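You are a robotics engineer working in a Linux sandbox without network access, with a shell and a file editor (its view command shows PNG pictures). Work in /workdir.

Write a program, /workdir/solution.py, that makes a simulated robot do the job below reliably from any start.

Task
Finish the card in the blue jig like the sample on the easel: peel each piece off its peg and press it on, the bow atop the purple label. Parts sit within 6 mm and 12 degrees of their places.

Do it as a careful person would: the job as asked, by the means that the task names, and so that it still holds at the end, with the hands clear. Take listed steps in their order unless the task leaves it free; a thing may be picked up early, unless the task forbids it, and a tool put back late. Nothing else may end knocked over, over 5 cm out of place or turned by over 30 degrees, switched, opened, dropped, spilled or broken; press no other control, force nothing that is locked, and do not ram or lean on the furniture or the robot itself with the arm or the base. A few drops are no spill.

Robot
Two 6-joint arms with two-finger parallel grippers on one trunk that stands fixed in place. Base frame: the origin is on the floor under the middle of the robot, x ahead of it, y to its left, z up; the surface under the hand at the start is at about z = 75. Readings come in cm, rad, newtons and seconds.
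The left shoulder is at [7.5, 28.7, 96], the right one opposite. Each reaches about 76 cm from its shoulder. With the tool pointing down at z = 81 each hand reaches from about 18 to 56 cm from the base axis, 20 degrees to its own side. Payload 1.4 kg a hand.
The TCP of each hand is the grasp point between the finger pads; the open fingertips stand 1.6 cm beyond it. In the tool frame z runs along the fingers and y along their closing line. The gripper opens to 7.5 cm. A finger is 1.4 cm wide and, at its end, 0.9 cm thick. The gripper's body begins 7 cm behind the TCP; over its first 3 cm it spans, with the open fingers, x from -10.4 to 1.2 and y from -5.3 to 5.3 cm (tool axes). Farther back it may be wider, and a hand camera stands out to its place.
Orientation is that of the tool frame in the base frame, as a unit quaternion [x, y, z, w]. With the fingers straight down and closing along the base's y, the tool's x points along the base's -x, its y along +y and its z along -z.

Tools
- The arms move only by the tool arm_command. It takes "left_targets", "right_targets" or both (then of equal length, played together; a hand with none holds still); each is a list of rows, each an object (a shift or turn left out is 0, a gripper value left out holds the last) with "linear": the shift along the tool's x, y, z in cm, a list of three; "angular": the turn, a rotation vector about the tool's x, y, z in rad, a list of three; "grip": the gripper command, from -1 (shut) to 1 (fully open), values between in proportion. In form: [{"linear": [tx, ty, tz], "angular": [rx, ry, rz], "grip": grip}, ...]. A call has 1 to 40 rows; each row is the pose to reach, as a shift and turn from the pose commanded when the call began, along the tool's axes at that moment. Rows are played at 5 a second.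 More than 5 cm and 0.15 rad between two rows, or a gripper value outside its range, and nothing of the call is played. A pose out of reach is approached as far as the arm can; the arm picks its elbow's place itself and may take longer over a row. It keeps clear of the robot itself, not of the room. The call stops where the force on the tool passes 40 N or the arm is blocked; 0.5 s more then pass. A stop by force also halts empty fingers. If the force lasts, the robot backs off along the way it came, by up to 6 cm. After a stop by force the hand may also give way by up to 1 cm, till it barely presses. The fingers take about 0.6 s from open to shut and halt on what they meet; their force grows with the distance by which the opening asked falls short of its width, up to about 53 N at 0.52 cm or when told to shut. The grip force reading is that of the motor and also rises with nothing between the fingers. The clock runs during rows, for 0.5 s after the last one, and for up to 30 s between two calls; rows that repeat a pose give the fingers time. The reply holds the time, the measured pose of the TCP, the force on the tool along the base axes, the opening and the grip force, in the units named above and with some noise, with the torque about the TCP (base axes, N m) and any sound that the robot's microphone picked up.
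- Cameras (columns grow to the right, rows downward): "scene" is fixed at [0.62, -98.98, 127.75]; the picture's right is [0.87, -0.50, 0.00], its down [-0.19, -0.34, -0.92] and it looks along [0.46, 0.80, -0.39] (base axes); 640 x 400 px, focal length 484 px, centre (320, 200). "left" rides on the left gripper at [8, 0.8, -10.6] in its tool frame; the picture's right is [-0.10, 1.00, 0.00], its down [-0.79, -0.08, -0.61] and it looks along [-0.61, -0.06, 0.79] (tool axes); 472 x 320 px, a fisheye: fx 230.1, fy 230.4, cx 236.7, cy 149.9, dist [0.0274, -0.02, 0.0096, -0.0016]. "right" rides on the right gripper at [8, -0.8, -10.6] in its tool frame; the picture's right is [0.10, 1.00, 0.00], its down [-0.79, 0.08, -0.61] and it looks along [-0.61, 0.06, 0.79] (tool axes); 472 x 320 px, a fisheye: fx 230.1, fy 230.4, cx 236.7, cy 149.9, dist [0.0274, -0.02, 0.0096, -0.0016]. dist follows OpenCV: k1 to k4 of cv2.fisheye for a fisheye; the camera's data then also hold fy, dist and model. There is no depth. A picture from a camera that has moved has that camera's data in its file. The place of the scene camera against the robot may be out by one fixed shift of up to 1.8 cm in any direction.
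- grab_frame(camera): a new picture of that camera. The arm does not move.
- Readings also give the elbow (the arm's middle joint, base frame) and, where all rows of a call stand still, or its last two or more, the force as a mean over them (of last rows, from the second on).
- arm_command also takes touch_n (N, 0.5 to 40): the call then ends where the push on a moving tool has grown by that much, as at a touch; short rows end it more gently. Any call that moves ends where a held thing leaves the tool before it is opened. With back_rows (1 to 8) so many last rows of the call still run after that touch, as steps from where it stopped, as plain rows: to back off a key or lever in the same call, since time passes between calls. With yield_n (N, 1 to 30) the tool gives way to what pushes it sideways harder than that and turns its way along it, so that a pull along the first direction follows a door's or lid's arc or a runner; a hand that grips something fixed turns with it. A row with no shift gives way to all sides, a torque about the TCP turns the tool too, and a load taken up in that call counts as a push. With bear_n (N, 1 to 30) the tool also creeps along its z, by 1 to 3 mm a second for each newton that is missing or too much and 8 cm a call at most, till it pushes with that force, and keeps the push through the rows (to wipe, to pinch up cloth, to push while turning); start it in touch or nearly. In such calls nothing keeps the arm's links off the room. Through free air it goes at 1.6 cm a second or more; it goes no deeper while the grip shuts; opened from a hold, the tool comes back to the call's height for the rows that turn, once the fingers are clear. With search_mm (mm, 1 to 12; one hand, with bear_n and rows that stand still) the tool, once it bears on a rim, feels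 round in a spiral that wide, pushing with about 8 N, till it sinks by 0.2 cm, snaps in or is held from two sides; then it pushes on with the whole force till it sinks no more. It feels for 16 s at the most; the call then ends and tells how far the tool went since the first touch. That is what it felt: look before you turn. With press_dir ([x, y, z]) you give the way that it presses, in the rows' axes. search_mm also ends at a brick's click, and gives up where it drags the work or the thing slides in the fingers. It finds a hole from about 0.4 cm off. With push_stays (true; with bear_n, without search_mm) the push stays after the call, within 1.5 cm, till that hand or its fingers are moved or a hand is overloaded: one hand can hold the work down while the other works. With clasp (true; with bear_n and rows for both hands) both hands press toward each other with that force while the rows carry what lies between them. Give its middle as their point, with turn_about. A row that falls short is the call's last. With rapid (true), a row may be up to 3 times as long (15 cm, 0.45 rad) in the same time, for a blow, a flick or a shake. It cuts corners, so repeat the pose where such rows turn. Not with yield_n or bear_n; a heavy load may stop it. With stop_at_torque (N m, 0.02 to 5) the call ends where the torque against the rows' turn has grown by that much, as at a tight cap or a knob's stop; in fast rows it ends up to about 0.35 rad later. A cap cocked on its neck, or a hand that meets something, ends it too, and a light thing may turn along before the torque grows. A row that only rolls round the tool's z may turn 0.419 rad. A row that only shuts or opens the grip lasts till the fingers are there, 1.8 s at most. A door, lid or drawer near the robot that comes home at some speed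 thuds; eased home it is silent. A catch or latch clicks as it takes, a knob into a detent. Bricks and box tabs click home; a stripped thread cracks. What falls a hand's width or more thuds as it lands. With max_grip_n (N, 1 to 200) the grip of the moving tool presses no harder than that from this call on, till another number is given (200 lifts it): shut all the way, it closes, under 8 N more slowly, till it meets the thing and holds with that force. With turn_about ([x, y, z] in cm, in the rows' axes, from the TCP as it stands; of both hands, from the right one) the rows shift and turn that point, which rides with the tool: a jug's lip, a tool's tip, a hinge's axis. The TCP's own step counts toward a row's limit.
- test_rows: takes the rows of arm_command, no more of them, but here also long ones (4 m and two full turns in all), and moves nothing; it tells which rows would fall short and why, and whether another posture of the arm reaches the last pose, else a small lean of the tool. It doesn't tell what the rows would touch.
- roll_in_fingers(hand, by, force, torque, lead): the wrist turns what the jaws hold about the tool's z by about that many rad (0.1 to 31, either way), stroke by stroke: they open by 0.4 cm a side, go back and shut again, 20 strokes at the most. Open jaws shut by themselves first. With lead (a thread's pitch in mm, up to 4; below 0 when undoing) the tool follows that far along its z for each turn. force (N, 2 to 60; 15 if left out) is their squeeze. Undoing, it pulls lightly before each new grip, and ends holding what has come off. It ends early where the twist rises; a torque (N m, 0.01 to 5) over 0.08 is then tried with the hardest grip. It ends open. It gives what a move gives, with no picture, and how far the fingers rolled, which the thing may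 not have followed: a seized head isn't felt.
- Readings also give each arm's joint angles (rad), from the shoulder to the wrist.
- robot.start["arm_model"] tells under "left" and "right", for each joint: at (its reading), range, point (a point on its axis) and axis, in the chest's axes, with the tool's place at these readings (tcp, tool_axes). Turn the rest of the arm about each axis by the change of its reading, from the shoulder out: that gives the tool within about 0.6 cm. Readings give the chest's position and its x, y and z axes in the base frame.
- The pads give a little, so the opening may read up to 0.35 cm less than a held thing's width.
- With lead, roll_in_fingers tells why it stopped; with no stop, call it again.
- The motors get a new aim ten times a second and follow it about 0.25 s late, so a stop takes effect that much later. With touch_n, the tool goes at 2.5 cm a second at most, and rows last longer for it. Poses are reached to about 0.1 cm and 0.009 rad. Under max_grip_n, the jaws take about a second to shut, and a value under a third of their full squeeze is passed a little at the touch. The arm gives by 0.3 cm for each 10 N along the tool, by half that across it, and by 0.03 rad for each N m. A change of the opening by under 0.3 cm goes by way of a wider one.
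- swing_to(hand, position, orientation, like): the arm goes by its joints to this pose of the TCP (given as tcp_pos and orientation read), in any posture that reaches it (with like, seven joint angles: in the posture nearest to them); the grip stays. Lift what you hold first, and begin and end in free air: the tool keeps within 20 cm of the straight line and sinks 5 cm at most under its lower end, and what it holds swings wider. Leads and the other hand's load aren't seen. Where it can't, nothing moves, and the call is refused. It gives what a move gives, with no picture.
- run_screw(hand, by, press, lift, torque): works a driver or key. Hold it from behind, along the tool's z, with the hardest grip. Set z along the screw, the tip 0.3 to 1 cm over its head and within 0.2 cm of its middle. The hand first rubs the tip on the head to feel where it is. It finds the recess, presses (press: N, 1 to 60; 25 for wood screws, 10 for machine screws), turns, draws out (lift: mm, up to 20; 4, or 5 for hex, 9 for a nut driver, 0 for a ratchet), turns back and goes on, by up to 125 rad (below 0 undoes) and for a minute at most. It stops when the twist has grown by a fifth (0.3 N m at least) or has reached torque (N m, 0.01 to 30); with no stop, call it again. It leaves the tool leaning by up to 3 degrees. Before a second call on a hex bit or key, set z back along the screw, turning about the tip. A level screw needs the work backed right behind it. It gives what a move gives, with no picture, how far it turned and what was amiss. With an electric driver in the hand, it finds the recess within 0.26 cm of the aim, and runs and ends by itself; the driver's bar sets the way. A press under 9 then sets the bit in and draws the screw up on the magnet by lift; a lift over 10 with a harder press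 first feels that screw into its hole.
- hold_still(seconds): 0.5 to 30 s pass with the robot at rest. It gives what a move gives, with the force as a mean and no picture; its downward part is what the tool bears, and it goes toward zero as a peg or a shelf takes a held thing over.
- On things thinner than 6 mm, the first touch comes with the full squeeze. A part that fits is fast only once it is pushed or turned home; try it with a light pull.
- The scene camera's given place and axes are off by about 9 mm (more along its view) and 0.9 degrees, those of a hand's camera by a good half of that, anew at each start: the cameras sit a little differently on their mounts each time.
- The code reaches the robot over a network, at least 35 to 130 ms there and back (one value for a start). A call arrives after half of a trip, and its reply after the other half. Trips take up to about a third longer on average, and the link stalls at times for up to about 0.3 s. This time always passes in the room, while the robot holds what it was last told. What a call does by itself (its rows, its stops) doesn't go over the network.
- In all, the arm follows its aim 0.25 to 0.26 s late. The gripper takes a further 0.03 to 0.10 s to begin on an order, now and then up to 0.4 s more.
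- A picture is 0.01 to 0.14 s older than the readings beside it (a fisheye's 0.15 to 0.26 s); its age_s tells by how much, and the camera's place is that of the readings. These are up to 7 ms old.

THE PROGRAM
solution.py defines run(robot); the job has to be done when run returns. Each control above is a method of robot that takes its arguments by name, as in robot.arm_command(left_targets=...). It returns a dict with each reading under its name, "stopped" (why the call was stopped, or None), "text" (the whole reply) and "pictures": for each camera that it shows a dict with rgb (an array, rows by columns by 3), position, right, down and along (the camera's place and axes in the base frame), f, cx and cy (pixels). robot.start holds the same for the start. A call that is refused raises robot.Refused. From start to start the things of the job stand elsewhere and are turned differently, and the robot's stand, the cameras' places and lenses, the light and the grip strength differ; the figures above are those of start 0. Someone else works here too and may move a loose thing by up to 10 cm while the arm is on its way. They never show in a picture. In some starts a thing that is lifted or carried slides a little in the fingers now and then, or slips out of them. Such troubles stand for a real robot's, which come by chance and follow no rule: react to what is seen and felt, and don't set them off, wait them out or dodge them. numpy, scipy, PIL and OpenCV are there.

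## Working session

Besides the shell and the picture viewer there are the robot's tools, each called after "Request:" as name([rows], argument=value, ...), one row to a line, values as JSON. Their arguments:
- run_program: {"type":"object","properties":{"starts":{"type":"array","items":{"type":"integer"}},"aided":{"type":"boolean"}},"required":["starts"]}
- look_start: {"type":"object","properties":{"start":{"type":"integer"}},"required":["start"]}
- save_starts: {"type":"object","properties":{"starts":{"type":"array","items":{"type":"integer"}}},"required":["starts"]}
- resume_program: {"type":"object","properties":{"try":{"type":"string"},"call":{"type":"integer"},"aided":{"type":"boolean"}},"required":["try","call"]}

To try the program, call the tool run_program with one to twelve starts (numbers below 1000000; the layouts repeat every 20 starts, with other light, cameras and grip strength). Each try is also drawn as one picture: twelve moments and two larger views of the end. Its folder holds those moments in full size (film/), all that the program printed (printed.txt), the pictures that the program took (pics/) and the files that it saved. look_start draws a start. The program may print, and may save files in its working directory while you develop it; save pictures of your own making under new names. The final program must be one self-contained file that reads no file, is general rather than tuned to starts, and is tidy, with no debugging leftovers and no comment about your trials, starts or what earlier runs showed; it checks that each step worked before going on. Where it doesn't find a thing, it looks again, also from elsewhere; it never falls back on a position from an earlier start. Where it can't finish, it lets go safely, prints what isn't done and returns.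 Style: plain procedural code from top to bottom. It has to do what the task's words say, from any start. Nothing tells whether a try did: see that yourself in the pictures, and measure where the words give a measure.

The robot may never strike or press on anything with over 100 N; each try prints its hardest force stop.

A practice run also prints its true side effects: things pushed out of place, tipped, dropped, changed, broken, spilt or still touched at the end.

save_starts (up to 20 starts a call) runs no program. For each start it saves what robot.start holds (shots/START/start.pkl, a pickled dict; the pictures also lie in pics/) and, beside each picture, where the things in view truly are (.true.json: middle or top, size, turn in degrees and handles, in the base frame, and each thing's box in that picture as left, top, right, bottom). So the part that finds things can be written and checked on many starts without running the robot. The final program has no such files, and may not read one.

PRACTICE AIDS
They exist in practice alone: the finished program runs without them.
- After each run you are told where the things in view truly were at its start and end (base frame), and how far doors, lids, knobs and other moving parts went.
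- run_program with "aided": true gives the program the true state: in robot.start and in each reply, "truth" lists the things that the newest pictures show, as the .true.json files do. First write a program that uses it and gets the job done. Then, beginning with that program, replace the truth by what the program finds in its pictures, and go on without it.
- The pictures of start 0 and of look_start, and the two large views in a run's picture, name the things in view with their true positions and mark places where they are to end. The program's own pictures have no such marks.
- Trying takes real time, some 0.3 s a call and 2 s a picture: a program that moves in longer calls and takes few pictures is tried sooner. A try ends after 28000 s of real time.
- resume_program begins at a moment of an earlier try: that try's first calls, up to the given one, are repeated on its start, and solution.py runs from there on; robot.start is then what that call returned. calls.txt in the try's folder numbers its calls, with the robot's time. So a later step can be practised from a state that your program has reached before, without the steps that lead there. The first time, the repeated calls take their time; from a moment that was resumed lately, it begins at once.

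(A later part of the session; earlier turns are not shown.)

```bash
cd /workdir && wc -l src/*.py && cat src/00_head.py src/10_geometry.py src/20_arm.py
```

```text
   67 src/00_head.py
   80 src/10_geometry.py
  170 src/20_arm.py
  214 src/30_camera.py
  111 src/40_map.py
  170 src/45_pieces.py
  115 src/50_survey.py
   92 src/60_find.py
  106 src/70_plan.py
  222 src/80_act.py
   35 src/bond.py
    6 src/collect.py
    1 src/dev.py
   74 src/logbot.py
   17 src/probe.py
   25 src/tilt.py
 1505 total
"""Finish the card in the blue jig: take each piece, lay it in its place and press it on.

Lengths are in cm. The card's frame has its origin on the table under the middle of the card,
x to the card's right, y to its top and z up.
"""
import cv2
import numpy as np
from numpy.linalg import inv
from scipy.ndimage import map_coordinates, maximum_filter1d
from scipy.optimize import least_squares
from scipy.spatial.transform import Rotation
from scipy.special import ndtr

UP = np.array([0.0, 0.0, 1.0])
HANDS = {"left": 1, "right": -1}
TABLE_Z = 75.0
SAG = 0.4

# The gripper, in the tool's axes from the fingertips; a finger's y counts outward from its pad.
TIP = 1.6
FULL_GAP = 7.5
JOINT_SPARE = np.array([0.1, 0.1, 0.0, 0.45, 0.03, 0.1, 0.06])
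FINGER_OUTLINE = [(-3.59, 0, -4.5), (-2.09, 0, -2.1), (-0.4, 0, -0.05), (0.6, 0, 0), (0.6, 0.3, 0),
                  (0.88, 0.61, -3.06), (0.92, 1.96, -6.4)]
FINGER_PARTS = [FINGER_OUTLINE[1:6] + [(0.88, 0, -3.06)],
                FINGER_OUTLINE[:2] + FINGER_OUTLINE[5:] + [(-6.5, 0, -8), (0.9, 0, -8), (0.9, 2.3, -7.5)]]
# A finger's sections: height above the tip, back, front, thickness, and the number of points along and across.
FINGER_LEVELS = [(0, -0.65, 0.65, 0.8, 3, 3), (0.6, -1.3, 0.7, 0.9, 4, 2), (1.2, -2.1, 0.8, 0.9, 5, 2),
                 (1.9, -2.7, 0.8, 0.9, 6, 2), (3.0, -3.4, 0.9, 1.0, 4, 2), (4.5, -4.2, 0.9, 1.3, 3, 2),
                 (6.4, -6.0, 0.9, 2.0, 3, 2)]
BODY_EDGE = (1.2, 0, -8.2)
CAMERA_AXES = {hand: [(-0.0975 * side, 0.9952, 0), (-0.787, -0.077 * side, -0.612), (-0.609, -0.0596 * side, 0.791)]
               for hand, side in HANDS.items()}

COLOURS = {name: np.array(rgb, float) for name, rgb in {
    "card": (46, 36, 38), "jig": (92, 138, 165), "mat": (190, 151, 158), "wood": (207, 172, 127),
    "white": (240, 236, 228), "tape": (110, 170, 155), "brown": (115, 88, 58), "grey": (135, 133, 128),
    "yellow": (262, 255, 145), "purple": (117, 67, 148), "orange": (250, 148, 63), "lilac": (175, 123, 200),
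    "green": (165, 195, 95), "navy": (90, 82, 112), "black": (52, 50, 50)}.items()}

# The station's plates: colour, colour around it, bounds (x0, x1, y0, y1), height of top and of foot.
PLATES = [("card", "jig", (-5.44, 5.44, -7.05, 7.05), 0.8, 0.8),
          ("jig", "mat", (-6.86, 6.86, -8.46, 8.46), 0.8, 0.0),
          ("wood", "mat", (10.6, 32.43, -7.92, 7.92), 0.6, 0.0),
          ("mat", "white", (-27.6, 34.98, -11.48, 12.97), 0.0, 0.0)]

PEGS = [(14.3, 3.98), (22.3, 3.98), (29.5, 3.98), (14.3, -4.5), (22.1, -4.5), (29.0, -4.5)]
PEG_RADIUS, PEG_TOP = 0.6, 2.55
# Room left for the tools behind the mat (bounds, height), and for the easel until its place is known.
KEEP_OUT = [((-1, 4, 16, 21), 9.5), ((15, 24, 19, 34), 9.0), ((33.5, 63, 19.8, 40), 2.2), ((-40, -4, 24, 50), 18.0)]
EASEL_ROOM = ((-30, -7, -11, 22), 15.3)
# The easel about the middle of its foot: half width, half depth, height, and the slope and middle of the sample.
EASEL_X, EASEL_Y, EASEL_TOP, SAMPLE_SLOPE, SAMPLE_MIDDLE = 6.8, 6.1, 15.0, 0.956, (0, -1.32, 6.28)
TABLE_EDGE = -12.0
# The slab that carries the arms (base frame), and the distance from it that the arms keep with these parts of the hand.
SLAB_FRONT, SLAB_BOTTOM, SLAB_TOP, SLAB_SPARE = 15.0, 79.8, 85.0, 1.6
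SHELL = [((-9.4, 0.7, -6.1, 6.1), (5.0, 6.2, 7.4, 8.7)), ((-7.4, 0.9, -3.1, 3.1), (10, 12, 14, 16, 19, 22)),
         ((7.7, 9.4, -1.6, 1.6), (12.6, 14, 15.5))]
CELL, MAP_ORIGIN, MAP_SHAPE = 0.1, np.array([-45.0, -60.0]), (1100, 1200)

# Where the left hand stops to look for the station (x, y, yaw; base frame); the right one mirrors it.
FIRST_LOOKS = [[(37, 12, -0.5), (35, 26, -0.6)], [(42, 10, -1.0), (33, 30, 0.3)], [(30, 14, 0.0), (42, 32, -1.2)]]
SURVEY = [(20, 9), (33, -6), (4, -4), (33, 9), (20, -6), (8, 8), (42, 0), (25, 18), (10, 17), (-4, 10), (42, 14)]
LEANS = np.radians([-30, -15, 0, 15, 30])
GRIP_N, PRESS_N = 18, 13
TRIES = 12


# ---------------------------------------------------------------- geometry

def pose(R, p):
    R, p = np.asarray(R, float), np.asarray(p, float)
    T = np.zeros(np.broadcast_shapes(R.shape[:-2], p.shape[:-1]) + (4, 4))
    T[..., :3, :3], T[..., :3, 3], T[..., 3, 3] = R, p, 1
    return T


def turn(v):
    """Rotation matrices of rotation vectors."""
    v = np.array(v, float)
    return Rotation.from_rotvec(v.reshape(-1, 3)).as_matrix().reshape(v.shape + (3,))


def rotation_vector(R):
    return Rotation.from_matrix(np.array(R).reshape(-1, 3, 3)).as_rotvec().reshape(R.shape[:-1])


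def spin(angle):
    return turn(np.multiply.outer(angle, UP))


def flat(x, y, z, yaw=0.0):
    return pose(spin(yaw), np.stack(np.broadcast_arrays(x, y, z), -1))


def heading(T):
    return np.arctan2(T[..., 1, 0], T[..., 0, 0])


def carry(T, points):
    """Points (n by 3) taken through one pose or through a stack of poses."""
    return points @ np.swapaxes(T[..., :3, :3], -1, -2) + T[..., None, :3, 3]


def nudge(T, x):
    """T turned about its own origin by x[:3] and shifted by x[3:], in the outer axes."""
    return pose(turn(x[..., :3]) @ T[..., :3, :3], T[..., :3, 3] + x[..., 3:])


def difference(A, B):
    """The nudge that takes B to A."""
    R = A[..., :3, :3] @ np.swapaxes(B[..., :3, :3], -1, -2)
    return np.concatenate([rotation_vector(R), A[..., :3, 3] - B[..., :3, 3]], -1)


def raised(T, height):
    return flat(0, 0, height) @ T


def pointing_down(yaw, lean=0.0):
    """Tool axes with the camera behind the fingers, as seen along yaw, and the tips leaning ahead."""
    return spin(yaw) @ np.diag([-1.0, 1, -1]) @ turn(np.multiply.outer(lean, [0, -1.0, 0]))


def box(x0, x1, y0, y1):
    return np.array([[x0, y0], [x1, y0], [x1, y1], [x0, y1]], float)


def oval(x, y, rx, ry):
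    a = np.linspace(0, 2 * np.pi, 48, endpoint=False)
    return np.c_[x + rx * np.cos(a), y + ry * np.sin(a)]


def along_rim(corners, step):
    """Points round a polygon, at most a step apart."""
    return np.concatenate([np.linspace(a, b, int(np.linalg.norm(b - a) / step) + 1, endpoint=False)
                           for a, b in zip(corners, np.roll(corners, -1, 0))])


def lattice(xs, ys, z=0.0):
    return np.stack(np.broadcast_arrays(*np.meshgrid(xs, ys), z), -1).astype(float)


def soft(error, scale):
    """Residuals whose squares let outliers count for little."""
    return np.sign(error) * np.sqrt(np.log1p((error / scale) ** 2))


# ---------------------------------------------------------------- the arms
# Poses are those of the fingertips in the card's frame unless a name says otherwise.

def read_tips(w, hand, q):
    """Where the motors put the fingertips (base frame), and the Jacobian there."""
    model = w["start"]["arm_model"][hand]
    T, joints = pose(np.array(w["start"]["chest axes"]).T, w["start"]["chest position"]), []
    for i, (axis, point, at) in enumerate(zip(np.array(model["axis"]), np.array(model["point"]), model["at"])):
        R = turn(np.multiply.outer(q[..., i] - at, axis))
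        T = T @ pose(R, point - R @ point)
        joints.append((T[..., :3, :3] @ axis, T[..., :3, :3] @ point + T[..., :3, 3]))
    T = T @ pose(np.array(model["tool_axes"]).T, model["tcp"]) @ flat(0, 0, TIP)
    return T, np.stack([np.concatenate([a, np.cross(a, T[..., :3, 3] - p)], -1) for a, p in joints], -1)


def error_modes(T, J):
    """How likely offsets of the joints, of the tool and of the station shift the fingertips."""
    H = np.zeros(J.shape[:-1] + (16,))
    H[..., :7] = 0.035 * J
    H[..., :3, 7:10], H[..., 3:, 10:13] = 0.01 * T[..., :3, :3], 0.2 * T[..., :3, :3]
    H[..., 3:, 13:] = np.eye(3)
    return H


def true_tips(w, hand, q):
    """Where the fingertips really are, by what the hand's camera has shown so far."""
    fit = w["fit"][hand]
    T, J = read_tips(w, hand, q)
    nearby = np.exp(-((q - fit["q"]) ** 2).sum(-1) / 0.5)[..., None]
    return inv(w["station"]) @ nudge(T, error_modes(T, J) @ fit["offsets"] + nearby * fit["rest"]), J


def blank_fit():
    return {"A": np.eye(16), "b": np.zeros(16), "offsets": np.zeros(16), "q": 0.0, "rest": np.zeros(6), "views": 0}


def learn_tips(w, hand, q, seen):
    fit = w["fit"][hand]
    T, J = read_tips(w, hand, q)
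    H, error = error_modes(T, J), difference(w["station"] @ seen, T)
    weight = np.repeat([0.006, 0.15], 3) ** -2
    fit["A"] += H.T @ (weight[:, None] * H)
    fit["b"] += H.T @ (weight * error)
    offsets = np.linalg.solve(fit["A"], fit["b"])
    fit.update(offsets=offsets, q=q, rest=error - H @ offsets, views=fit["views"] + 1)


def joints_for(w, hand, goal):
    """Joint angles for the poses, and how far they stay inside the joints' ranges (below 0: out of reach)."""
    model = w["start"]["arm_model"][hand]
    low, high = np.array(model["range"]).T
    q = np.zeros(goal.shape[:-2] + (7,)) + model["at"]
    weight = np.repeat([20.0, 1.0], 3)
    for _ in range(14):
        T, J = true_tips(w, hand, q)
        error = (weight * difference(w["station"] @ goal, w["station"] @ T))[..., None]
        Jt = np.swapaxes(J, -1, -2) * weight
        step = np.linalg.solve(Jt @ np.swapaxes(Jt, -1, -2) + np.eye(7), Jt @ error)[..., 0]
        q = q + np.clip(step, -0.6, 0.6)
        q[..., :6] = np.clip(q[..., :6], low[:6], high[:6])
        q[..., 6] = (q[..., 6] + np.pi) % (2 * np.pi) - np.pi
    room = np.minimum(q - low, high - q) - JOINT_SPARE
    return q, np.where(np.abs(error).max((-1, -2)) < 0.1, room[..., high > low].min(-1), -1.0)


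def joints(w, hand):
    return np.array(w["reading"][hand + "_joint angles"])


def tips(w, hand):
    return true_tips(w, hand, joints(w, hand))[0]


def gap(w, hand):
    return w["reading"][hand + "_finger_gap"]


def bearing(w, hand):
    """The upward force on the tool."""
    return w["reading"][hand + "_contact_force"][2]


def command(w, hand, rows, **options):
    """Play the rows; gives the reason for a stop, or None."""
    try:
        w["reading"] = reply = w["robot"].arm_command(**{hand + "_targets": rows}, **options)
    except w["robot"].Refused as refusal:
        return f"refused: {refusal}"
    if "left the tool" in (reply["stopped"] or ""):
        w["load"].pop(hand, None)
    return reply["stopped"] or ("out of reach" if "out of reach" in reply["text"] else None)


def rest(w, hand):
    """Wait until the arm stands still."""
    for _ in range(6):
        before = joints(w, hand)
        w["reading"] = w["robot"].hold_still(seconds=0.5)
        if np.abs(joints(w, hand) - before).max() < 0.005:
            return


def follow(w, hand, path, step, **options):
    """Go through the poses in rows of at most step cm."""
    q = np.concatenate([[joints(w, hand)], joints_for(w, hand, path)[0]])
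    read, fine = read_tips(w, hand, q)[0] @ flat(0, 0, -TIP), []
    for last, T in zip(read, read[1:]):
        move = difference(T, last)
        count = int(max(np.linalg.norm(move[3:]) / step, np.linalg.norm(move[:3]) / 0.13)) + 1
        fine += [nudge(last, move * (i + 1) / count) for i in range(count)]
    origin = read[0]
    while fine:
        local = inv(origin) @ np.array(fine[:38])
        count = int(np.argmax(np.r_[np.abs(heading(local)) > 2.6, True]))
        rows = [{"linear": T[:3, 3].tolist(), "angular": rotation_vector(T[:3, :3]).tolist()} for T in local[:count]]
        origin, fine = fine[count - 1], fine[count:]
        stopped = command(w, hand, rows + rows[-1:], **options)
        if stopped:
            return stopped
    return None


def glide(w, hand, goal, step=1.5, **options):
    return follow(w, hand, goal[None], step, **options)


def is_at(w, hand, goal, distance, angle):
    miss = difference(goal, tips(w, hand))
    return np.linalg.norm(miss[3:] * [1, 1, 0.6]) < distance and np.linalg.norm(miss[:3]) < angle


def settle(w, hand, goal):
    """Close in on a pose nearby, against the joints' friction. True when there."""
    for _ in range(4):
        if is_at(w, hand, goal, 0.12, 0.025) or glide(w, hand, goal, 0.8):
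            break
    return is_at(w, hand, goal, 0.35, 0.06)


def travel(w, hand, goal):
    """Go to a pose by a way that the wrist can turn and that passes over everything. True when there."""
    loaded = holds(w, hand)
    for attempt in range(3):
        here, q = tips(w, hand), joints(w, hand)
        there = joints_for(w, hand, goal)[0]
        move = goal[:3, 3] - here[:3, 3]
        share = np.linspace(0, 1, int(max(np.linalg.norm(move) / 2.5, np.abs(there - q).max() / 0.1)) + 2)[:, None]
        path = true_tips(w, hand, q + share * (there - q))[0]
        path[:, :3, 3] = here[:3, 3] + share * move
        path[-1] = goal
        if len(path) > 2:
            path[:, 2, 3] += maximum_filter1d(np.maximum(0, 1.2 - headroom(w, path, hand)), 3)
            path = off_slab(w, hand, path, 0.7 + attempt)
            path[:, 2, 3] += maximum_filter1d(np.maximum(0, 1.2 - headroom(w, path, hand)), 3)
        stopped = follow(w, hand, np.concatenate([path, goal[None]]), 3.0 if loaded else 4.0)
        if not stopped and is_at(w, hand, goal, 1.0, 0.08):
            return True
        if loaded and not holds(w, hand):
            break
    return False


def holds(w, hand):
    return hand in w["load"] and gap(w, hand) > 0.6


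def set_gap(w, hand, width, force=200):
    command(w, hand, [{"grip": float(np.clip(2 * width / FULL_GAP - 1, -1, 1))}] * 2, max_grip_n=force)
```

```bash
cd /workdir && cat src/30_camera.py src/40_map.py src/45_pieces.py
```

```text
# ---------------------------------------------------------------- the hand cameras

def project(view, camera, points):
    """Pixels of points, by the fisheye model."""
    X = (points - camera[:3, 3]) @ camera[:3, :3]
    radius = np.hypot(X[..., 0], X[..., 1]) + 1e-9
    angle = np.arctan2(radius, X[..., 2])
    scale = angle * np.polyval([*view["dist"][::-1], 1], angle ** 2) / radius
    return np.stack([view["cx"] + view["f"] * scale * X[..., 0], view["cy"] + view["fy"] * scale * X[..., 1]], -1)


def sample(image, pixels):
    return cv2.remap(image, pixels.astype(np.float32), None, cv2.INTER_LINEAR)


def as_view(w, hand, reply):
    picture = reply["pictures"][hand]
    return dict(picture, hand=hand, q=joints(w, hand), gap=gap(w, hand), image=picture["rgb"].astype(np.float32))


def snap(w, hand):
    return as_view(w, hand, w["robot"].grab_frame(camera=hand))


def free_pixels(view, mount):
    """1 where the picture shows the room, 0 on the gripper and outside the lens."""
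    rows, columns = np.indices(view["image"].shape[:2])
    free = (np.hypot(columns - view["cx"], rows - view["cy"]) < 240).astype(np.float32)
    for side in (-1, 1):
        for part in FINGER_PARTS:
            outline = project(view, mount, (np.array(part) + [0, view["gap"] / 2, 0]) * [1, side, 1])
            cv2.fillConvexPoly(free, cv2.convexHull(outline.round().astype(np.int32)), 0)
    free[int(project(view, mount, np.array(BODY_EDGE))[1]):] = 0
    return cv2.erode(free, np.ones((3, 3)), borderValue=0)


def table_pixels(w, view):
    """1 where the picture shows the table, 0 on the gripper, the slab and the floor."""
    rows, columns = np.indices(view["free"].shape)
    x, y = (columns - view["cx"]) / view["f"], (rows - view["cy"]) / view["fy"]
    radius = np.hypot(x, y) + 1e-9
    angle = radius / np.polyval([*view["dist"][::-1], 1], radius ** 2)
    rays = np.dstack([x * np.sin(angle) / radius, y * np.sin(angle) / radius, np.cos(angle)]) @ view["camera"][:3, :3].T
    eye = view["camera"][:3, 3]
    points = eye - rays * eye[2] / np.minimum(rays[..., 2:], -0.01)
    return view["free"] * (points[..., 1] > TABLE_EDGE) * in_sight(w, eye, points)


def edge_profiles(view, camera, points, along, reach):
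    """Pixel lines across the model's edges, in half-pixel steps, with their directions."""
    pixels = project(view, camera, points)
    tangent = project(view, camera, points + 0.02 * along) - pixels
    normal = tangent[:, ::-1] * [-1, 1] / np.linalg.norm(tangent, axis=1)[:, None]
    steps = np.arange(-reach - 3, reach + 3.1, 0.5)
    return pixels[:, None] + steps[:, None] * normal[:, None], normal, np.exp(-0.5 * (steps[6:-6] / reach) ** 2)


def edge_pixels(image, lines, normal, best):
    """The place of the colour step, to a fraction of a pixel, in the best window of each line."""
    window = lines[np.arange(len(lines))[:, None], best[:, None] + np.arange(13)]
    colours = sample(image, window)
    rise = colours[:, -1:] - colours[:, :1]
    share = ((colours - colours[:, :1]) * rise).sum(-1) / ((rise ** 2).sum(-1) + 1e-6)
    return window[:, 0] + 0.5 * (12.5 - np.clip(share, 0, 1).sum(1))[:, None] * normal


def fit_edges(view, prior, spread, reaches, find_edges):
    """The camera pose near the prior that lays a model on its edges, and how many of them then agree."""
    x, agree = np.zeros(6), 0
    for reach in reaches:
        points, pixels, normal = find_edges(nudge(prior, x), reach)

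        def miss(x):
            return ((project(view, nudge(prior, x), points) - pixels) * normal).sum(1)

        x = least_squares(lambda x: np.r_[soft(miss(x), reach / 5), x / np.repeat(spread, 3)], x, max_nfev=8).x
        agree = int((np.abs(miss(x)) < 0.8).sum())
    return nudge(prior, x), agree


def calibrate_mount(w, hand, views):
    """The camera's true pose on the hand, from the dark fingers' outline against the brightest background."""
    view = views[0]
    read = pose(np.array([view["right"], view["down"], view["along"]]).T, view["position"])
    prior = inv(read_tips(w, hand, view["q"])[0]) @ read
    prior[:3, :3] = turn(rotation_vector(np.array(CAMERA_AXES[hand]).T))
    image = np.max([v["image"] for v in views], 0)
    grey = image.mean(2) * 200 / np.percentile(image.mean(2), 85)
    points, along = [], []
    for side in (-1, 1):
        corners = (np.array(FINGER_OUTLINE) + [0, view["gap"] / 2, 0]) * [1, side, 1]
        for a, b in zip(corners, corners[1:]):
            count = int(np.clip(6 * np.linalg.norm(b - a), 2, 11))
            points += [a + (b - a) * (i + 0.5) / count for i in range(count)]
            along += [side * (a - b)] * count
    points, along = np.array(points), np.array(along)

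    def find_edges(camera, reach):
        lines, normal, near = edge_profiles(view, camera, points, along, reach)
        g = sample(grey, lines)
        score = (g[:, 8:-4] - g[:, 4:-8]) * (g[:, :-12] < 105) * (g[:, 12:] > g[:, :-12] + 45) * near
        good = score.max(1) > 10
        return points[good], edge_pixels(image, lines, normal, score.argmax(1))[good], normal[good]

    w["mount"][hand], agree = fit_edges(view, prior, (0.004, 0.2), (18, 12, 7, 4, 3), find_edges)
    return agree > 0.5 * len(points)


def tint(colour):
    """Two hue values and, weighted less, the brightness."""
    log = np.log(np.asarray(colour, np.float32) + 15)
    return np.stack([log[..., 0] - log[..., 1], log[..., 2] - log[..., 1], 0.3 * log.mean(-1)], -1)


def station_edges():
    """Points along the edges of plates and peg tops: x, y, top, foot, outward x and y, colours in and out."""
    edges = []
    for inner, outer, bounds, top, foot in PLATES:
        corners = box(*bounds)
        for a, b in zip(corners, np.roll(corners, -1, 0)):
            length = np.linalg.norm(b - a)
            edges += [[*(a + (b - a) * s / length), top, foot, *((b - a)[::-1] * [1, -1] / length),
                       *COLOURS[inner], *COLOURS[outer]] for s in np.arange(0.3, length - 0.2, 0.5)]
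    edges += [[*(peg + PEG_RADIUS * out), PEG_TOP, PEG_TOP, *out, *COLOURS["white"], *COLOURS["wood"]]
              for peg in PEGS for out in oval(0, 0, 1, 1)[::4]]
    return np.array(edges)


def locate_camera(w, view, prior, spread, reaches):
    """The camera's pose in the card's frame, from the station's edges."""
    tints, edges = tint(cv2.GaussianBlur(view["image"], (0, 0), 0.7)), w["edges"]
    inner, outer = (tint(np.minimum(view["gain"] * edges[:, None, i:i + 3], 255)) for i in (6, 9))
    change, outward = outer - inner, np.c_[edges[:, 4:6], np.zeros(len(edges))]

    def find_edges(camera, reach):
        points = edges[:, :3].copy()
        facing = ((camera[:3, 3] - points) * outward).sum(1) > 0
        points[facing, 2] = edges[facing, 3]
        lines, normal, near = edge_profiles(view, camera, points, np.cross(UP, outward), reach)
        t, free = sample(tints, lines), sample(view["free"], lines) > 0.99
        jump = t[:, 12:] - t[:, :-12]
        alike = (jump * change).sum(-1) > 0.75 * np.linalg.norm(jump, axis=-1) * np.linalg.norm(change, axis=-1)
        level = (t * change).sum(-1) / ((change ** 2).sum(-1) + 1e-4)
        inside = np.exp(-((t[:, :-12] - inner) ** 2).sum(-1) / 0.18)
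        score = (level[:, 8:-4] - level[:, 4:-8]) * alike * inside * free[:, 12:] * free[:, :-12] * near
        good = score.max(1) > 0.1
        return points[good], edge_pixels(view["image"], lines, normal, score.argmax(1))[good], normal[good]

    return fit_edges(view, prior, spread, reaches, find_edges)


def picture_gain(view, camera):
    """Brightness and colour cast of a picture, from the jig, the board and the mat."""
    points = lattice(np.arange(-12, 34.5, 0.4), np.arange(-11, 12.5, 0.4), 0.5)
    pixels = project(view, camera, points)
    colours, open_ = sample(view["image"], pixels), sample(view["free"], pixels) > 0.99
    ratios = [np.ones((20, 3))]
    for name, _, (x0, x1, y0, y1), _, _ in PLATES[1:]:
        within = (x0 < points[..., 0]) & (points[..., 0] < x1) & (y0 < points[..., 1]) & (points[..., 1] < y1)
        alike = np.linalg.norm((tint(colours) - tint(COLOURS[name]))[..., :2], axis=-1) < 0.15
        ratios.append(colours[open_ & within & alike] / COLOURS[name])
    ratios = np.concatenate(ratios)
    return np.median(ratios / ratios.mean(1)[:, None], 0) * np.percentile(ratios.mean(1), 60)


def place_view(w, view):
    """Find where a picture was taken from, and learn from it how the arm's readings err."""
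    hand, mount = view["hand"], w["mount"][view["hand"]]
    prior = true_tips(w, hand, view["q"])[0]
    view["free"] = free_pixels(view, mount)
    view["gain"] = picture_gain(view, prior @ mount)
    edges = w["edges"][:, :3]
    shown = (sample(view["free"], project(view, prior @ mount, edges[None]))[0] > 0.99)
    enough = max(25, 0.4 * (shown & in_sight(w, (prior @ mount)[:3, 3], edges)).sum())
    camera, view["agree"] = locate_camera(w, view, prior @ mount, (0.012, 0.2), (12, 7, 4, 3))
    if view["agree"] < enough or not w["fit"][hand]["views"]:
        guesses = [nudge(prior, np.array([a, b, 0, 0, 0, 0])) for a in (-0.06, 0, 0.06) for b in (-0.06, 0, 0.06)]
        camera, view["agree"] = max((locate_camera(w, view, g @ mount, (0.05, 1.0), (24, 16, 10, 6, 4, 3))
                                     for g in guesses), key=lambda found: found[1])
        enough = max(enough, 100)
    view["located"], view["enough"] = view["agree"] >= enough, enough
    if view["located"]:
        learn_tips(w, hand, view["q"], camera @ inv(mount))
    view["tips"] = true_tips(w, hand, view["q"])[0]
    view["camera"] = view["tips"] @ mount
    return view


def look(w, hand):
    rest(w, hand)
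    return place_view(w, snap(w, hand))


def guess_station(w, view):
    """Roughly where the jig and the board lie (base frame), by their colours, and how well they match."""
    mount, cell = w["mount"][view["hand"]], 0.5
    ground = lattice(np.arange(-30, 110, cell), np.arange(-80, 80, cell), TABLE_Z)
    pixels = project(view, read_tips(w, view["hand"], view["q"])[0] @ mount, ground)
    tints, free = tint(sample(view["image"], pixels)), sample(free_pixels(view, mount), pixels)
    masks = {p[0]: np.exp(-((tints - tint(COLOURS[p[0]])) ** 2).sum(-1) / 0.04) * free for p in PLATES}
    best = (0.0, None)
    for yaw in np.radians(np.arange(-180, 180, 6)):
        plan = np.full((145, 145), -1, np.int16)
        for index in reversed(range(len(PLATES))):
            corners = box(*PLATES[index][2]) @ spin(yaw)[:2, :2].T
            cv2.fillConvexPoly(plan, (corners / cell + 72).round().astype(np.int32), index)
        score = sum(cv2.matchTemplate(masks[p[0]], np.float32(plan == i), cv2.TM_CCORR) / np.sqrt((plan == i).sum())
                    for i, p in enumerate(PLATES))
        _, value, _, (column, row) = cv2.minMaxLoc(score)
        if value > best[0]:
            best = (value, flat(*ground[row + 72, column + 72], yaw))
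    return best


# ---------------------------------------------------------------- what is in the way

def paint(heights, outline, level):
    """Raise the height map to a level within an outline."""
    corners = ((outline[:, :2] - MAP_ORIGIN) / CELL).round().astype(np.int32)
    inside = cv2.fillPoly(np.zeros(MAP_SHAPE, np.uint8), [corners], 1) > 0
    heights[inside] = np.maximum(heights[inside], level)


def height_at(heights, points):
    cells = np.clip((points[..., :2] - MAP_ORIGIN) / CELL + 0.5, 0, np.array(MAP_SHAPE[::-1]) - 1).astype(int)
    return heights[cells[..., 1], cells[..., 0]]


def draw_maps(w):
    """Heights of what a piece can lie on (ground), and of all that the hand must keep off (fixed)."""
    w["ground"] = np.zeros(MAP_SHAPE, np.float32)
    for _, _, bounds, top, _ in PLATES:
        paint(w["ground"], box(*bounds), top)
    for x, y in PEGS:
        paint(w["ground"], oval(x, y, PEG_RADIUS, PEG_RADIUS), PEG_TOP)
    w["fixed"] = w["ground"].copy()
    for bounds, top in KEEP_OUT + [EASEL_ROOM] * (w["easel"] is None):
        paint(w["fixed"], box(*bounds), top)
    for y in np.arange(-EASEL_Y, EASEL_Y, 0.4) if w["easel"] is not None else []:
        face = SAMPLE_MIDDLE[2] + (y - SAMPLE_MIDDLE[1]) * np.tan(SAMPLE_SLOPE)
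        outline = np.c_[box(-EASEL_X, EASEL_X, y, EASEL_Y), np.zeros(4)]
        paint(w["fixed"], carry(w["easel"], outline), min(face + 2.5, EASEL_TOP))
    redraw(w)


def widened(heights, margin):
    size = 2 * round(margin / CELL) + 1
    return cv2.dilate(heights, cv2.getStructuringElement(cv2.MORPH_ELLIPSE, (size, size)))


def obstacles(w, but=None):
    """Heights of the station and of the pieces that lie about, but for one."""
    heights = w["fixed"].copy()
    for piece in w["pieces"].values():
        if piece is not but and piece["pose"] is not None:
            outline = carry(piece["pose"], piece["outline"])
            paint(heights, outline, outline[:, 2].max() + piece["thick"] - piece["face"])
    return heights


def redraw(w):
    w["wide"] = widened(obstacles(w), 0.8)


def body_points():
    """Points round the gripper's body, the wrist and the camera."""
    rims = [((-10.4, 1.2, -5.3, 5.3), (8.6, 11.6)), ((-9, 1.2, -4, 4), (15, 20)), ((1.2, 9.7, -2.2, 2.2), (10.6, 15))]
    return np.concatenate([np.c_[rim, np.full(len(rim), -up)] for bounds, levels in rims for up in levels
                           for rim in [along_rim(box(*bounds), 1.6)]])


def finger_points(opening):
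    """Points of both fingers' skins, the tips' first, for one opening or an array of openings."""
    levels = [lattice(np.linspace(back, front, count), np.linspace(0, thick, rows), -up).reshape(-1, 3)
              for up, back, front, thick, count, rows in FINGER_LEVELS]
    points = np.concatenate(levels)[:, None] + np.multiply.outer(opening, [0, 0.5, 0])[..., None, None, :]
    return (points * [[1, 1, 1], [1, -1, 1]]).reshape(np.shape(opening) + (-1, 3))


def clearance(heights, poses, points):
    """How far each point of the hand is above the height map, at each pose."""
    placed = carry(poses, points)
    return placed[..., 2] - height_at(heights, placed)


def headroom(w, poses, hand):
    """The least height of the hand, and of what it holds, above anything within a margin."""
    points = [body_points(), finger_points(gap(w, hand)), w["load"].get(hand, np.zeros((0, 3)))]
    return clearance(w["wide"], poses, np.concatenate(points)).min(-1)


def slab_push(w, hand, q, spare=0.0):
    """How far ahead the hand must go from these joint angles to keep off the slab (below 0: it is clear)."""
    shell = [np.c_[box(*bounds), np.full(4, -up)] for bounds, levels in SHELL for up in levels]
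    points = carry(read_tips(w, hand, q)[0], np.concatenate([finger_points(5.0), *shell]))
    apart = np.maximum(points[..., 2] - SLAB_TOP, SLAB_BOTTOM - points[..., 2]).clip(0)
    reach = (SLAB_SPARE + spare) ** 2 - apart ** 2
    return np.where(reach > 0, SLAB_FRONT + np.sqrt(np.abs(reach)) - points[..., 0], -9).max(-1)


def off_slab(w, hand, path, spare=0.0):
    """The poses, moved ahead as far as the slab asks."""
    push = maximum_filter1d(slab_push(w, hand, joints_for(w, hand, path)[0], spare).clip(0), 3)
    return pose(np.eye(3), push[:, None] * w["station"][0, :3]) @ path


def above(w, hand, goal, height):
    return off_slab(w, hand, raised(goal, height)[None])[0]


def effort(w, hand, poses):
    """How awkward the poses are for an arm; inf where it cannot take them."""
    q, room = joints_for(w, hand, poses)
    push, across = slab_push(w, hand, q), -HANDS[hand] * (w["station"] @ poses)[..., 1, 3]
    cost = 10 * np.maximum(0, 0.2 - room) + 1.5 * np.maximum(0, push + 1) + 0.2 * np.maximum(0, across - 8)
    cost += 3 * np.maximum(0, 1.0 - q[..., 3]) + 0.15 * np.abs(q[..., 6])
    return np.where((room < 0) | (push > 0) | (clearance(w["wide"], poses, body_points()).min(-1) < 0.4), np.inf, cost)


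def in_sight(w, eyes, points):
    """Whether the robot's slab leaves the lines from eyes to points free."""
    eyes, points = (p @ w["station"][:3, :3].T + w["station"][:3, 3] for p in (eyes, points))
    share = np.clip((eyes[..., 2] - SLAB_TOP) / (eyes[..., 2] - points[..., 2]), 0, 1)
    return eyes[..., 0] + share * (points[..., 0] - eyes[..., 0]) > SLAB_FRONT + 0.5


# ---------------------------------------------------------------- the pieces
# A piece's frame lies in the middle of its printed face, with x to its right and y to its top.

def mirrored(half):
    return np.array(half + [(-x, y) for x, y in half[::-1]], float)


BAT = mirrored([(0.15, 0.78), (0.42, 1.25), (0.45, 0.41), (0.76, 0.5), (1.28, 1.22), (1.93, 0.74), (2.21, -0.39),
                (1.79, -0.2), (1.42, -0.78), (1.01, -0.5), (0.64, -1.05), (0.41, -0.92), (0.2, -1.22)])
BOW = mirrored([(0.3, 0.58), (1.5, 0.95), (1.65, 0.95), (1.65, -0.07), (0.7, -0.05), (1.52, -0.52), (1.17, -0.6),
                (1.1, -0.96), (0.35, -0.1)])
BANNER = mirrored([(2.45, 0.79), (2.15, 0), (2.45, -0.79)])

# In the order of work: coloured parts, white border, thickness, height of the face, and place (x, y, on what).
PIECES = {
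    "bat": ({"navy": BAT}, 0.17, 0.4, 0.4, (2.04, -1.89, [])),
    "banner": ({"orange": BANNER}, 0.03, 0.4, 0.4, (2.04, -4.84, [])),
    "pumpkin": ({"orange": oval(0, -1.58, 1.72, 1.14), "lilac": oval(-0.09, 0.29, 1.27, 0.84),
                 "green": oval(0, 1.62, 0.87, 0.64)}, 0.18, 0.4, 0.4, (-2.66, -3.16, [])),
    "moon": ({"yellow": oval(0, 0, 2.93, 2.93)}, 0.02, 0.4, 0.4, (0.16, 3.19, [])),
    "label": ({"purple": oval(0, 0, 1.78, 1.78)}, 0.02, 0.4, 0.4, (0.56, 2.9, ["moon"])),
    "bow": ({"dark": BOW}, 0.05, 0.8, 0.28, (0.56, 3.83, ["moon", "label"]))}
ROUND = ("moon", "label")

# Where the others can be gripped: the turn of the closing line from the piece's y (degrees), and the offset across it.
GRIPS = {"pumpkin": [(90, -1.4), (0, 0)], "banner": [(0, 0), (0, -1.2), (0, 1.2), (90, 0)],
         "bat": [(90, -0.1), (0, 0)], "bow": [(90, 0.2), (0, 0)]}

# Lettering that tells which way up a piece lies: top left corner, cell size (below 0 for dark ink), and ink.
LETTERING = {
    "label": ((-1.0, 0.2), 0.08, [
        "                          ",
        "   ...            .+      ",
        "  .+++           .#+.     ",
        " .++++.          +#+      ",
        " .+++..... .  ...##+.     ",
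        " .+#++###+++++#+####++..  ",
        ".+..+##################+. ",
        ".#+.+##++######+##++###+. ",
        " ++.+#+......+.......##.  ",
        " ....++             .++   ",
        "     ..             ...   ",
        "                          ",
        "              ...         ",
        "              +#.         ",
        "         .   .##.         ",
        "        ...  +#+   .      ",
        "  .....++.++.###..++++.   ",
        " .++++#+#++#####++#####.  ",
        " .+##+++#+#############.  ",
        " .+++...++++++...++.+++   ",
        "                          "]),
    "banner": ((-1.8, 0.24), -0.06, [
        "                           ..             ...                ",
        " ... .... .++. .+.  ..   .++++......+....++##+.+++..++...+.  ",
        " .++.+++..+##+.+++ .++. .+#++#++++++##++++###++###+.+##++#+  ",
        " .#####+.+###+.+#+ .++...#+..+#+########++###++###..+#####+  ",
        " .######++####++#+ .++..+#+..+#++#######+++#+.+##+..+#####+  ",
        " .##++##+#####++#+..+#+.+#+++++.+#######+.+#++++#++.+#####+  ",
        " .++..+++#+++#++##+++#++.+##+++..+#+++#+..+#+..+#+..++.+##+  ",
        "  ... ..........++++.+.. ..++.   .......  .++.........  .+.  ",
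        "                 ..                                          "])}


def grips_of(name, outline):
    """Frames with y along a closing line, and for each the piece's width there and a cost."""
    rim = along_rim(outline, 0.05)
    ways = [(angle, 0, 0) for angle in range(0, 180, 15)] if name in ROUND else \
        [(angle + skew, offset, abs(skew) / 8 + abs(offset) / 3) for angle, offset in GRIPS[name] for skew in (0, -14, 14)]
    grips = []
    for angle, offset, cost in ways:
        frame = flat(0, 0, 0, np.radians(angle))
        local = carry(inv(frame), rim)
        span = local[np.abs(local[:, 0] - offset) < 0.7, 1]
        grips += [(frame @ flat(offset, (span.min() + span.max()) / 2, 0, half), np.ptp(span), cost) for half in (0, np.pi)]
    return [np.array(column) for column in zip(*grips)]


def new_piece(name):
    parts, border, thick, face, (x, y, base) = PIECES[name]
    grid = lattice(*2 * [np.linspace(-3.6, 3.6, 73)])
    depth = {colour: np.array([[cv2.pointPolygonTest(np.float32(outline), (p[0], p[1]), True) for p in row]
                               for row in grid], np.float32) for colour, outline in parts.items()}
    corners = np.concatenate([*parts.values(), [(0.1, 2.75), (1.6, -0.28)] if name == "pumpkin" else [(0, 0)]])
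    hull = cv2.convexHull(np.float32(corners[:, None] + oval(0, 0, border, border)).reshape(-1, 2))
    hull = cv2.approxPolyDP(hull, 0.02, True)[:, 0]
    outline = np.c_[hull, np.zeros(len(hull))]
    goal = flat(x, y, PLATES[0][3] + sum(PIECES[below][2] for below in base) + face)
    return {"name": name, "grid": grid, "depth": depth, "outline": outline, "thick": thick, "face": face, "base": base,
            "grips": grips_of(name, outline), "goal": goal, "pose": None, "pressed": False, "tries": 0, "failed": []}


def colour_maps(w, view):
    """For each colour, how surely each pixel shows it; under "table", which pixels count."""
    if "maps" not in view:
        tints = tint(cv2.GaussianBlur(view["image"], (0, 0), 0.5))
        odds = np.array([np.exp(-((tints - tint(np.minimum(view["gain"] * rgb, 255))) ** 2).sum(-1) / 0.02)
                         for rgb in COLOURS.values()])
        maps = dict(zip(COLOURS, odds / (odds.sum(0) + 1e-3)))
        view["maps"] = dict(maps, dark=maps["black"] + maps["card"], navy=maps["navy"] + 0.7 * maps["black"],
                            table=np.float32(table_pixels(w, view)))
    return view["maps"]


def spot(w, view, piece, middle, reach):
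    """The best match of a piece in the view, in a level area round a middle: score (up to 1) and pose."""
    maps = colour_maps(w, view)
    points = lattice(*(np.arange(m - r - 3.6, m + r + 3.7, 0.2) for m, r in zip(middle, reach)), middle[2])
    pixels = project(view, view["camera"], points)
    shown = sample(maps["table"], pixels)
    planes = {colour: sample(maps[colour], pixels) for colour in piece["depth"]}
    places = points[18:-18, 18:-18]
    allowed = height_at(w["fixed"], places) == height_at(w["ground"], places)
    for other in w["pieces"].values():
        if other is not piece and other["pose"] is not None and other["name"] == "pumpkin":
            allowed &= np.linalg.norm((places - carry(other["pose"], np.array([[0, -1.2, 0]])))[..., :2], axis=-1) > 1.8
    best = (-1.0, None)
    for yaw in [0] if piece["name"] in ROUND else np.arange(0, 360, 12):
        score, turning = 0, cv2.getRotationMatrix2D((36, 36), -yaw, 1)
        for colour, depth in piece["depth"].items():
            depth = cv2.warpAffine(depth, turning, (73, 73), borderValue=-1)[::2, ::2]
            inside, ring = np.float32(depth > 0), np.float32((depth < -0.1) & (depth > -0.7))
            score += cv2.matchTemplate(planes[colour] * shown, inside / inside.sum(), cv2.TM_CCORR)
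            score -= cv2.matchTemplate(planes[colour] * (0.8 + 0.7 * shown), ring / ring.sum(), cv2.TM_CCORR)
        _, value, _, (column, row) = cv2.minMaxLoc(score * allowed / len(planes))
        if value > best[0]:
            best = (value, flat(*places[row, column], np.radians(yaw)))
    return best


def fit_piece(w, views, piece, prior, spread, blurs=(0.3, 0.12)):
    """The pose that lays a piece on its colours in all the views; spread is the prior's, in the piece's axes.

    Also gives, for each view, the share of the piece's rim that is in sight and how well that part matches."""
    x, spread = np.zeros(7), np.array(spread) * [1, 1, 0.01 if piece["name"] in ROUND else 1, 1, 1, 1]
    for blur in blurs:
        terms, step = [], 1 + (blur > 0.2)
        for view in views:
            maps = colour_maps(w, view)
            sigma = 0.8 * blur * view["f"] / np.linalg.norm(view["camera"][:3, 3] - prior[:3, 3])
            table = cv2.GaussianBlur(maps["table"], (0, 0), sigma)
            for colour, depth in piece["depth"].items():
                rim = np.abs(depth[::step, ::step]) < 2 * blur + 0.1
                points = piece["grid"][::step, ::step][rim]
                seen = cv2.GaussianBlur(maps[colour] * maps["table"], (0, 0), sigma) / (table + 1e-3)
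                pixels = project(view, view["camera"], carry(prior @ nudge(np.eye(4), x[:6]), points)[None])
                terms.append((view, seen, points, depth[::step, ::step][rim], sample(table, pixels)[0] > 0.7))

        def misses(x):
            T = prior @ nudge(np.eye(4), x[:6])
            return [shown * (map_coordinates(seen, project(view, view["camera"], carry(T, points)).T[::-1], order=1)
                             - ndtr((depth + x[6]) / blur)) for view, seen, points, depth, shown in terms]

        x = least_squares(lambda x: np.r_[0.25 * soft(np.concatenate(misses(x)), 0.3), x / [*spread, 0.05]], x,
                          max_nfev=12).x
    sums = np.array([(len(term[4]), term[4].sum(), (miss ** 2).sum()) for term, miss in zip(terms, misses(x))])
    total, shown, wrong = sums.reshape(len(views), -1, 3).sum(1).T
    return prior @ nudge(np.eye(4), x[:6]), shown / total, 1 - (wrong + 1) / (0.4 * shown + 1)


def lettering_match(view, piece, poses):
    """How well the lettering matches the view (-1 to 1) at each of the poses, allowing for small shifts."""
    (left, top), cell, rows = LETTERING[piece["name"]]
    ink = np.float32([[np.sign(cell) * " .+#".index(c) for c in row] for row in rows])
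    points = lattice(left + abs(cell) * np.arange(-2, ink.shape[1] + 2), top - abs(cell) * np.arange(-2, len(ink) + 2))
    green = np.ascontiguousarray(view["image"][..., 1])
    patches = [sample(green, project(view, view["camera"], points @ T[:3, :3].T + T[:3, 3])) for T in poses]
    return np.array([cv2.matchTemplate(patch, ink, cv2.TM_CCOEFF_NORMED).max() for patch in patches])
```

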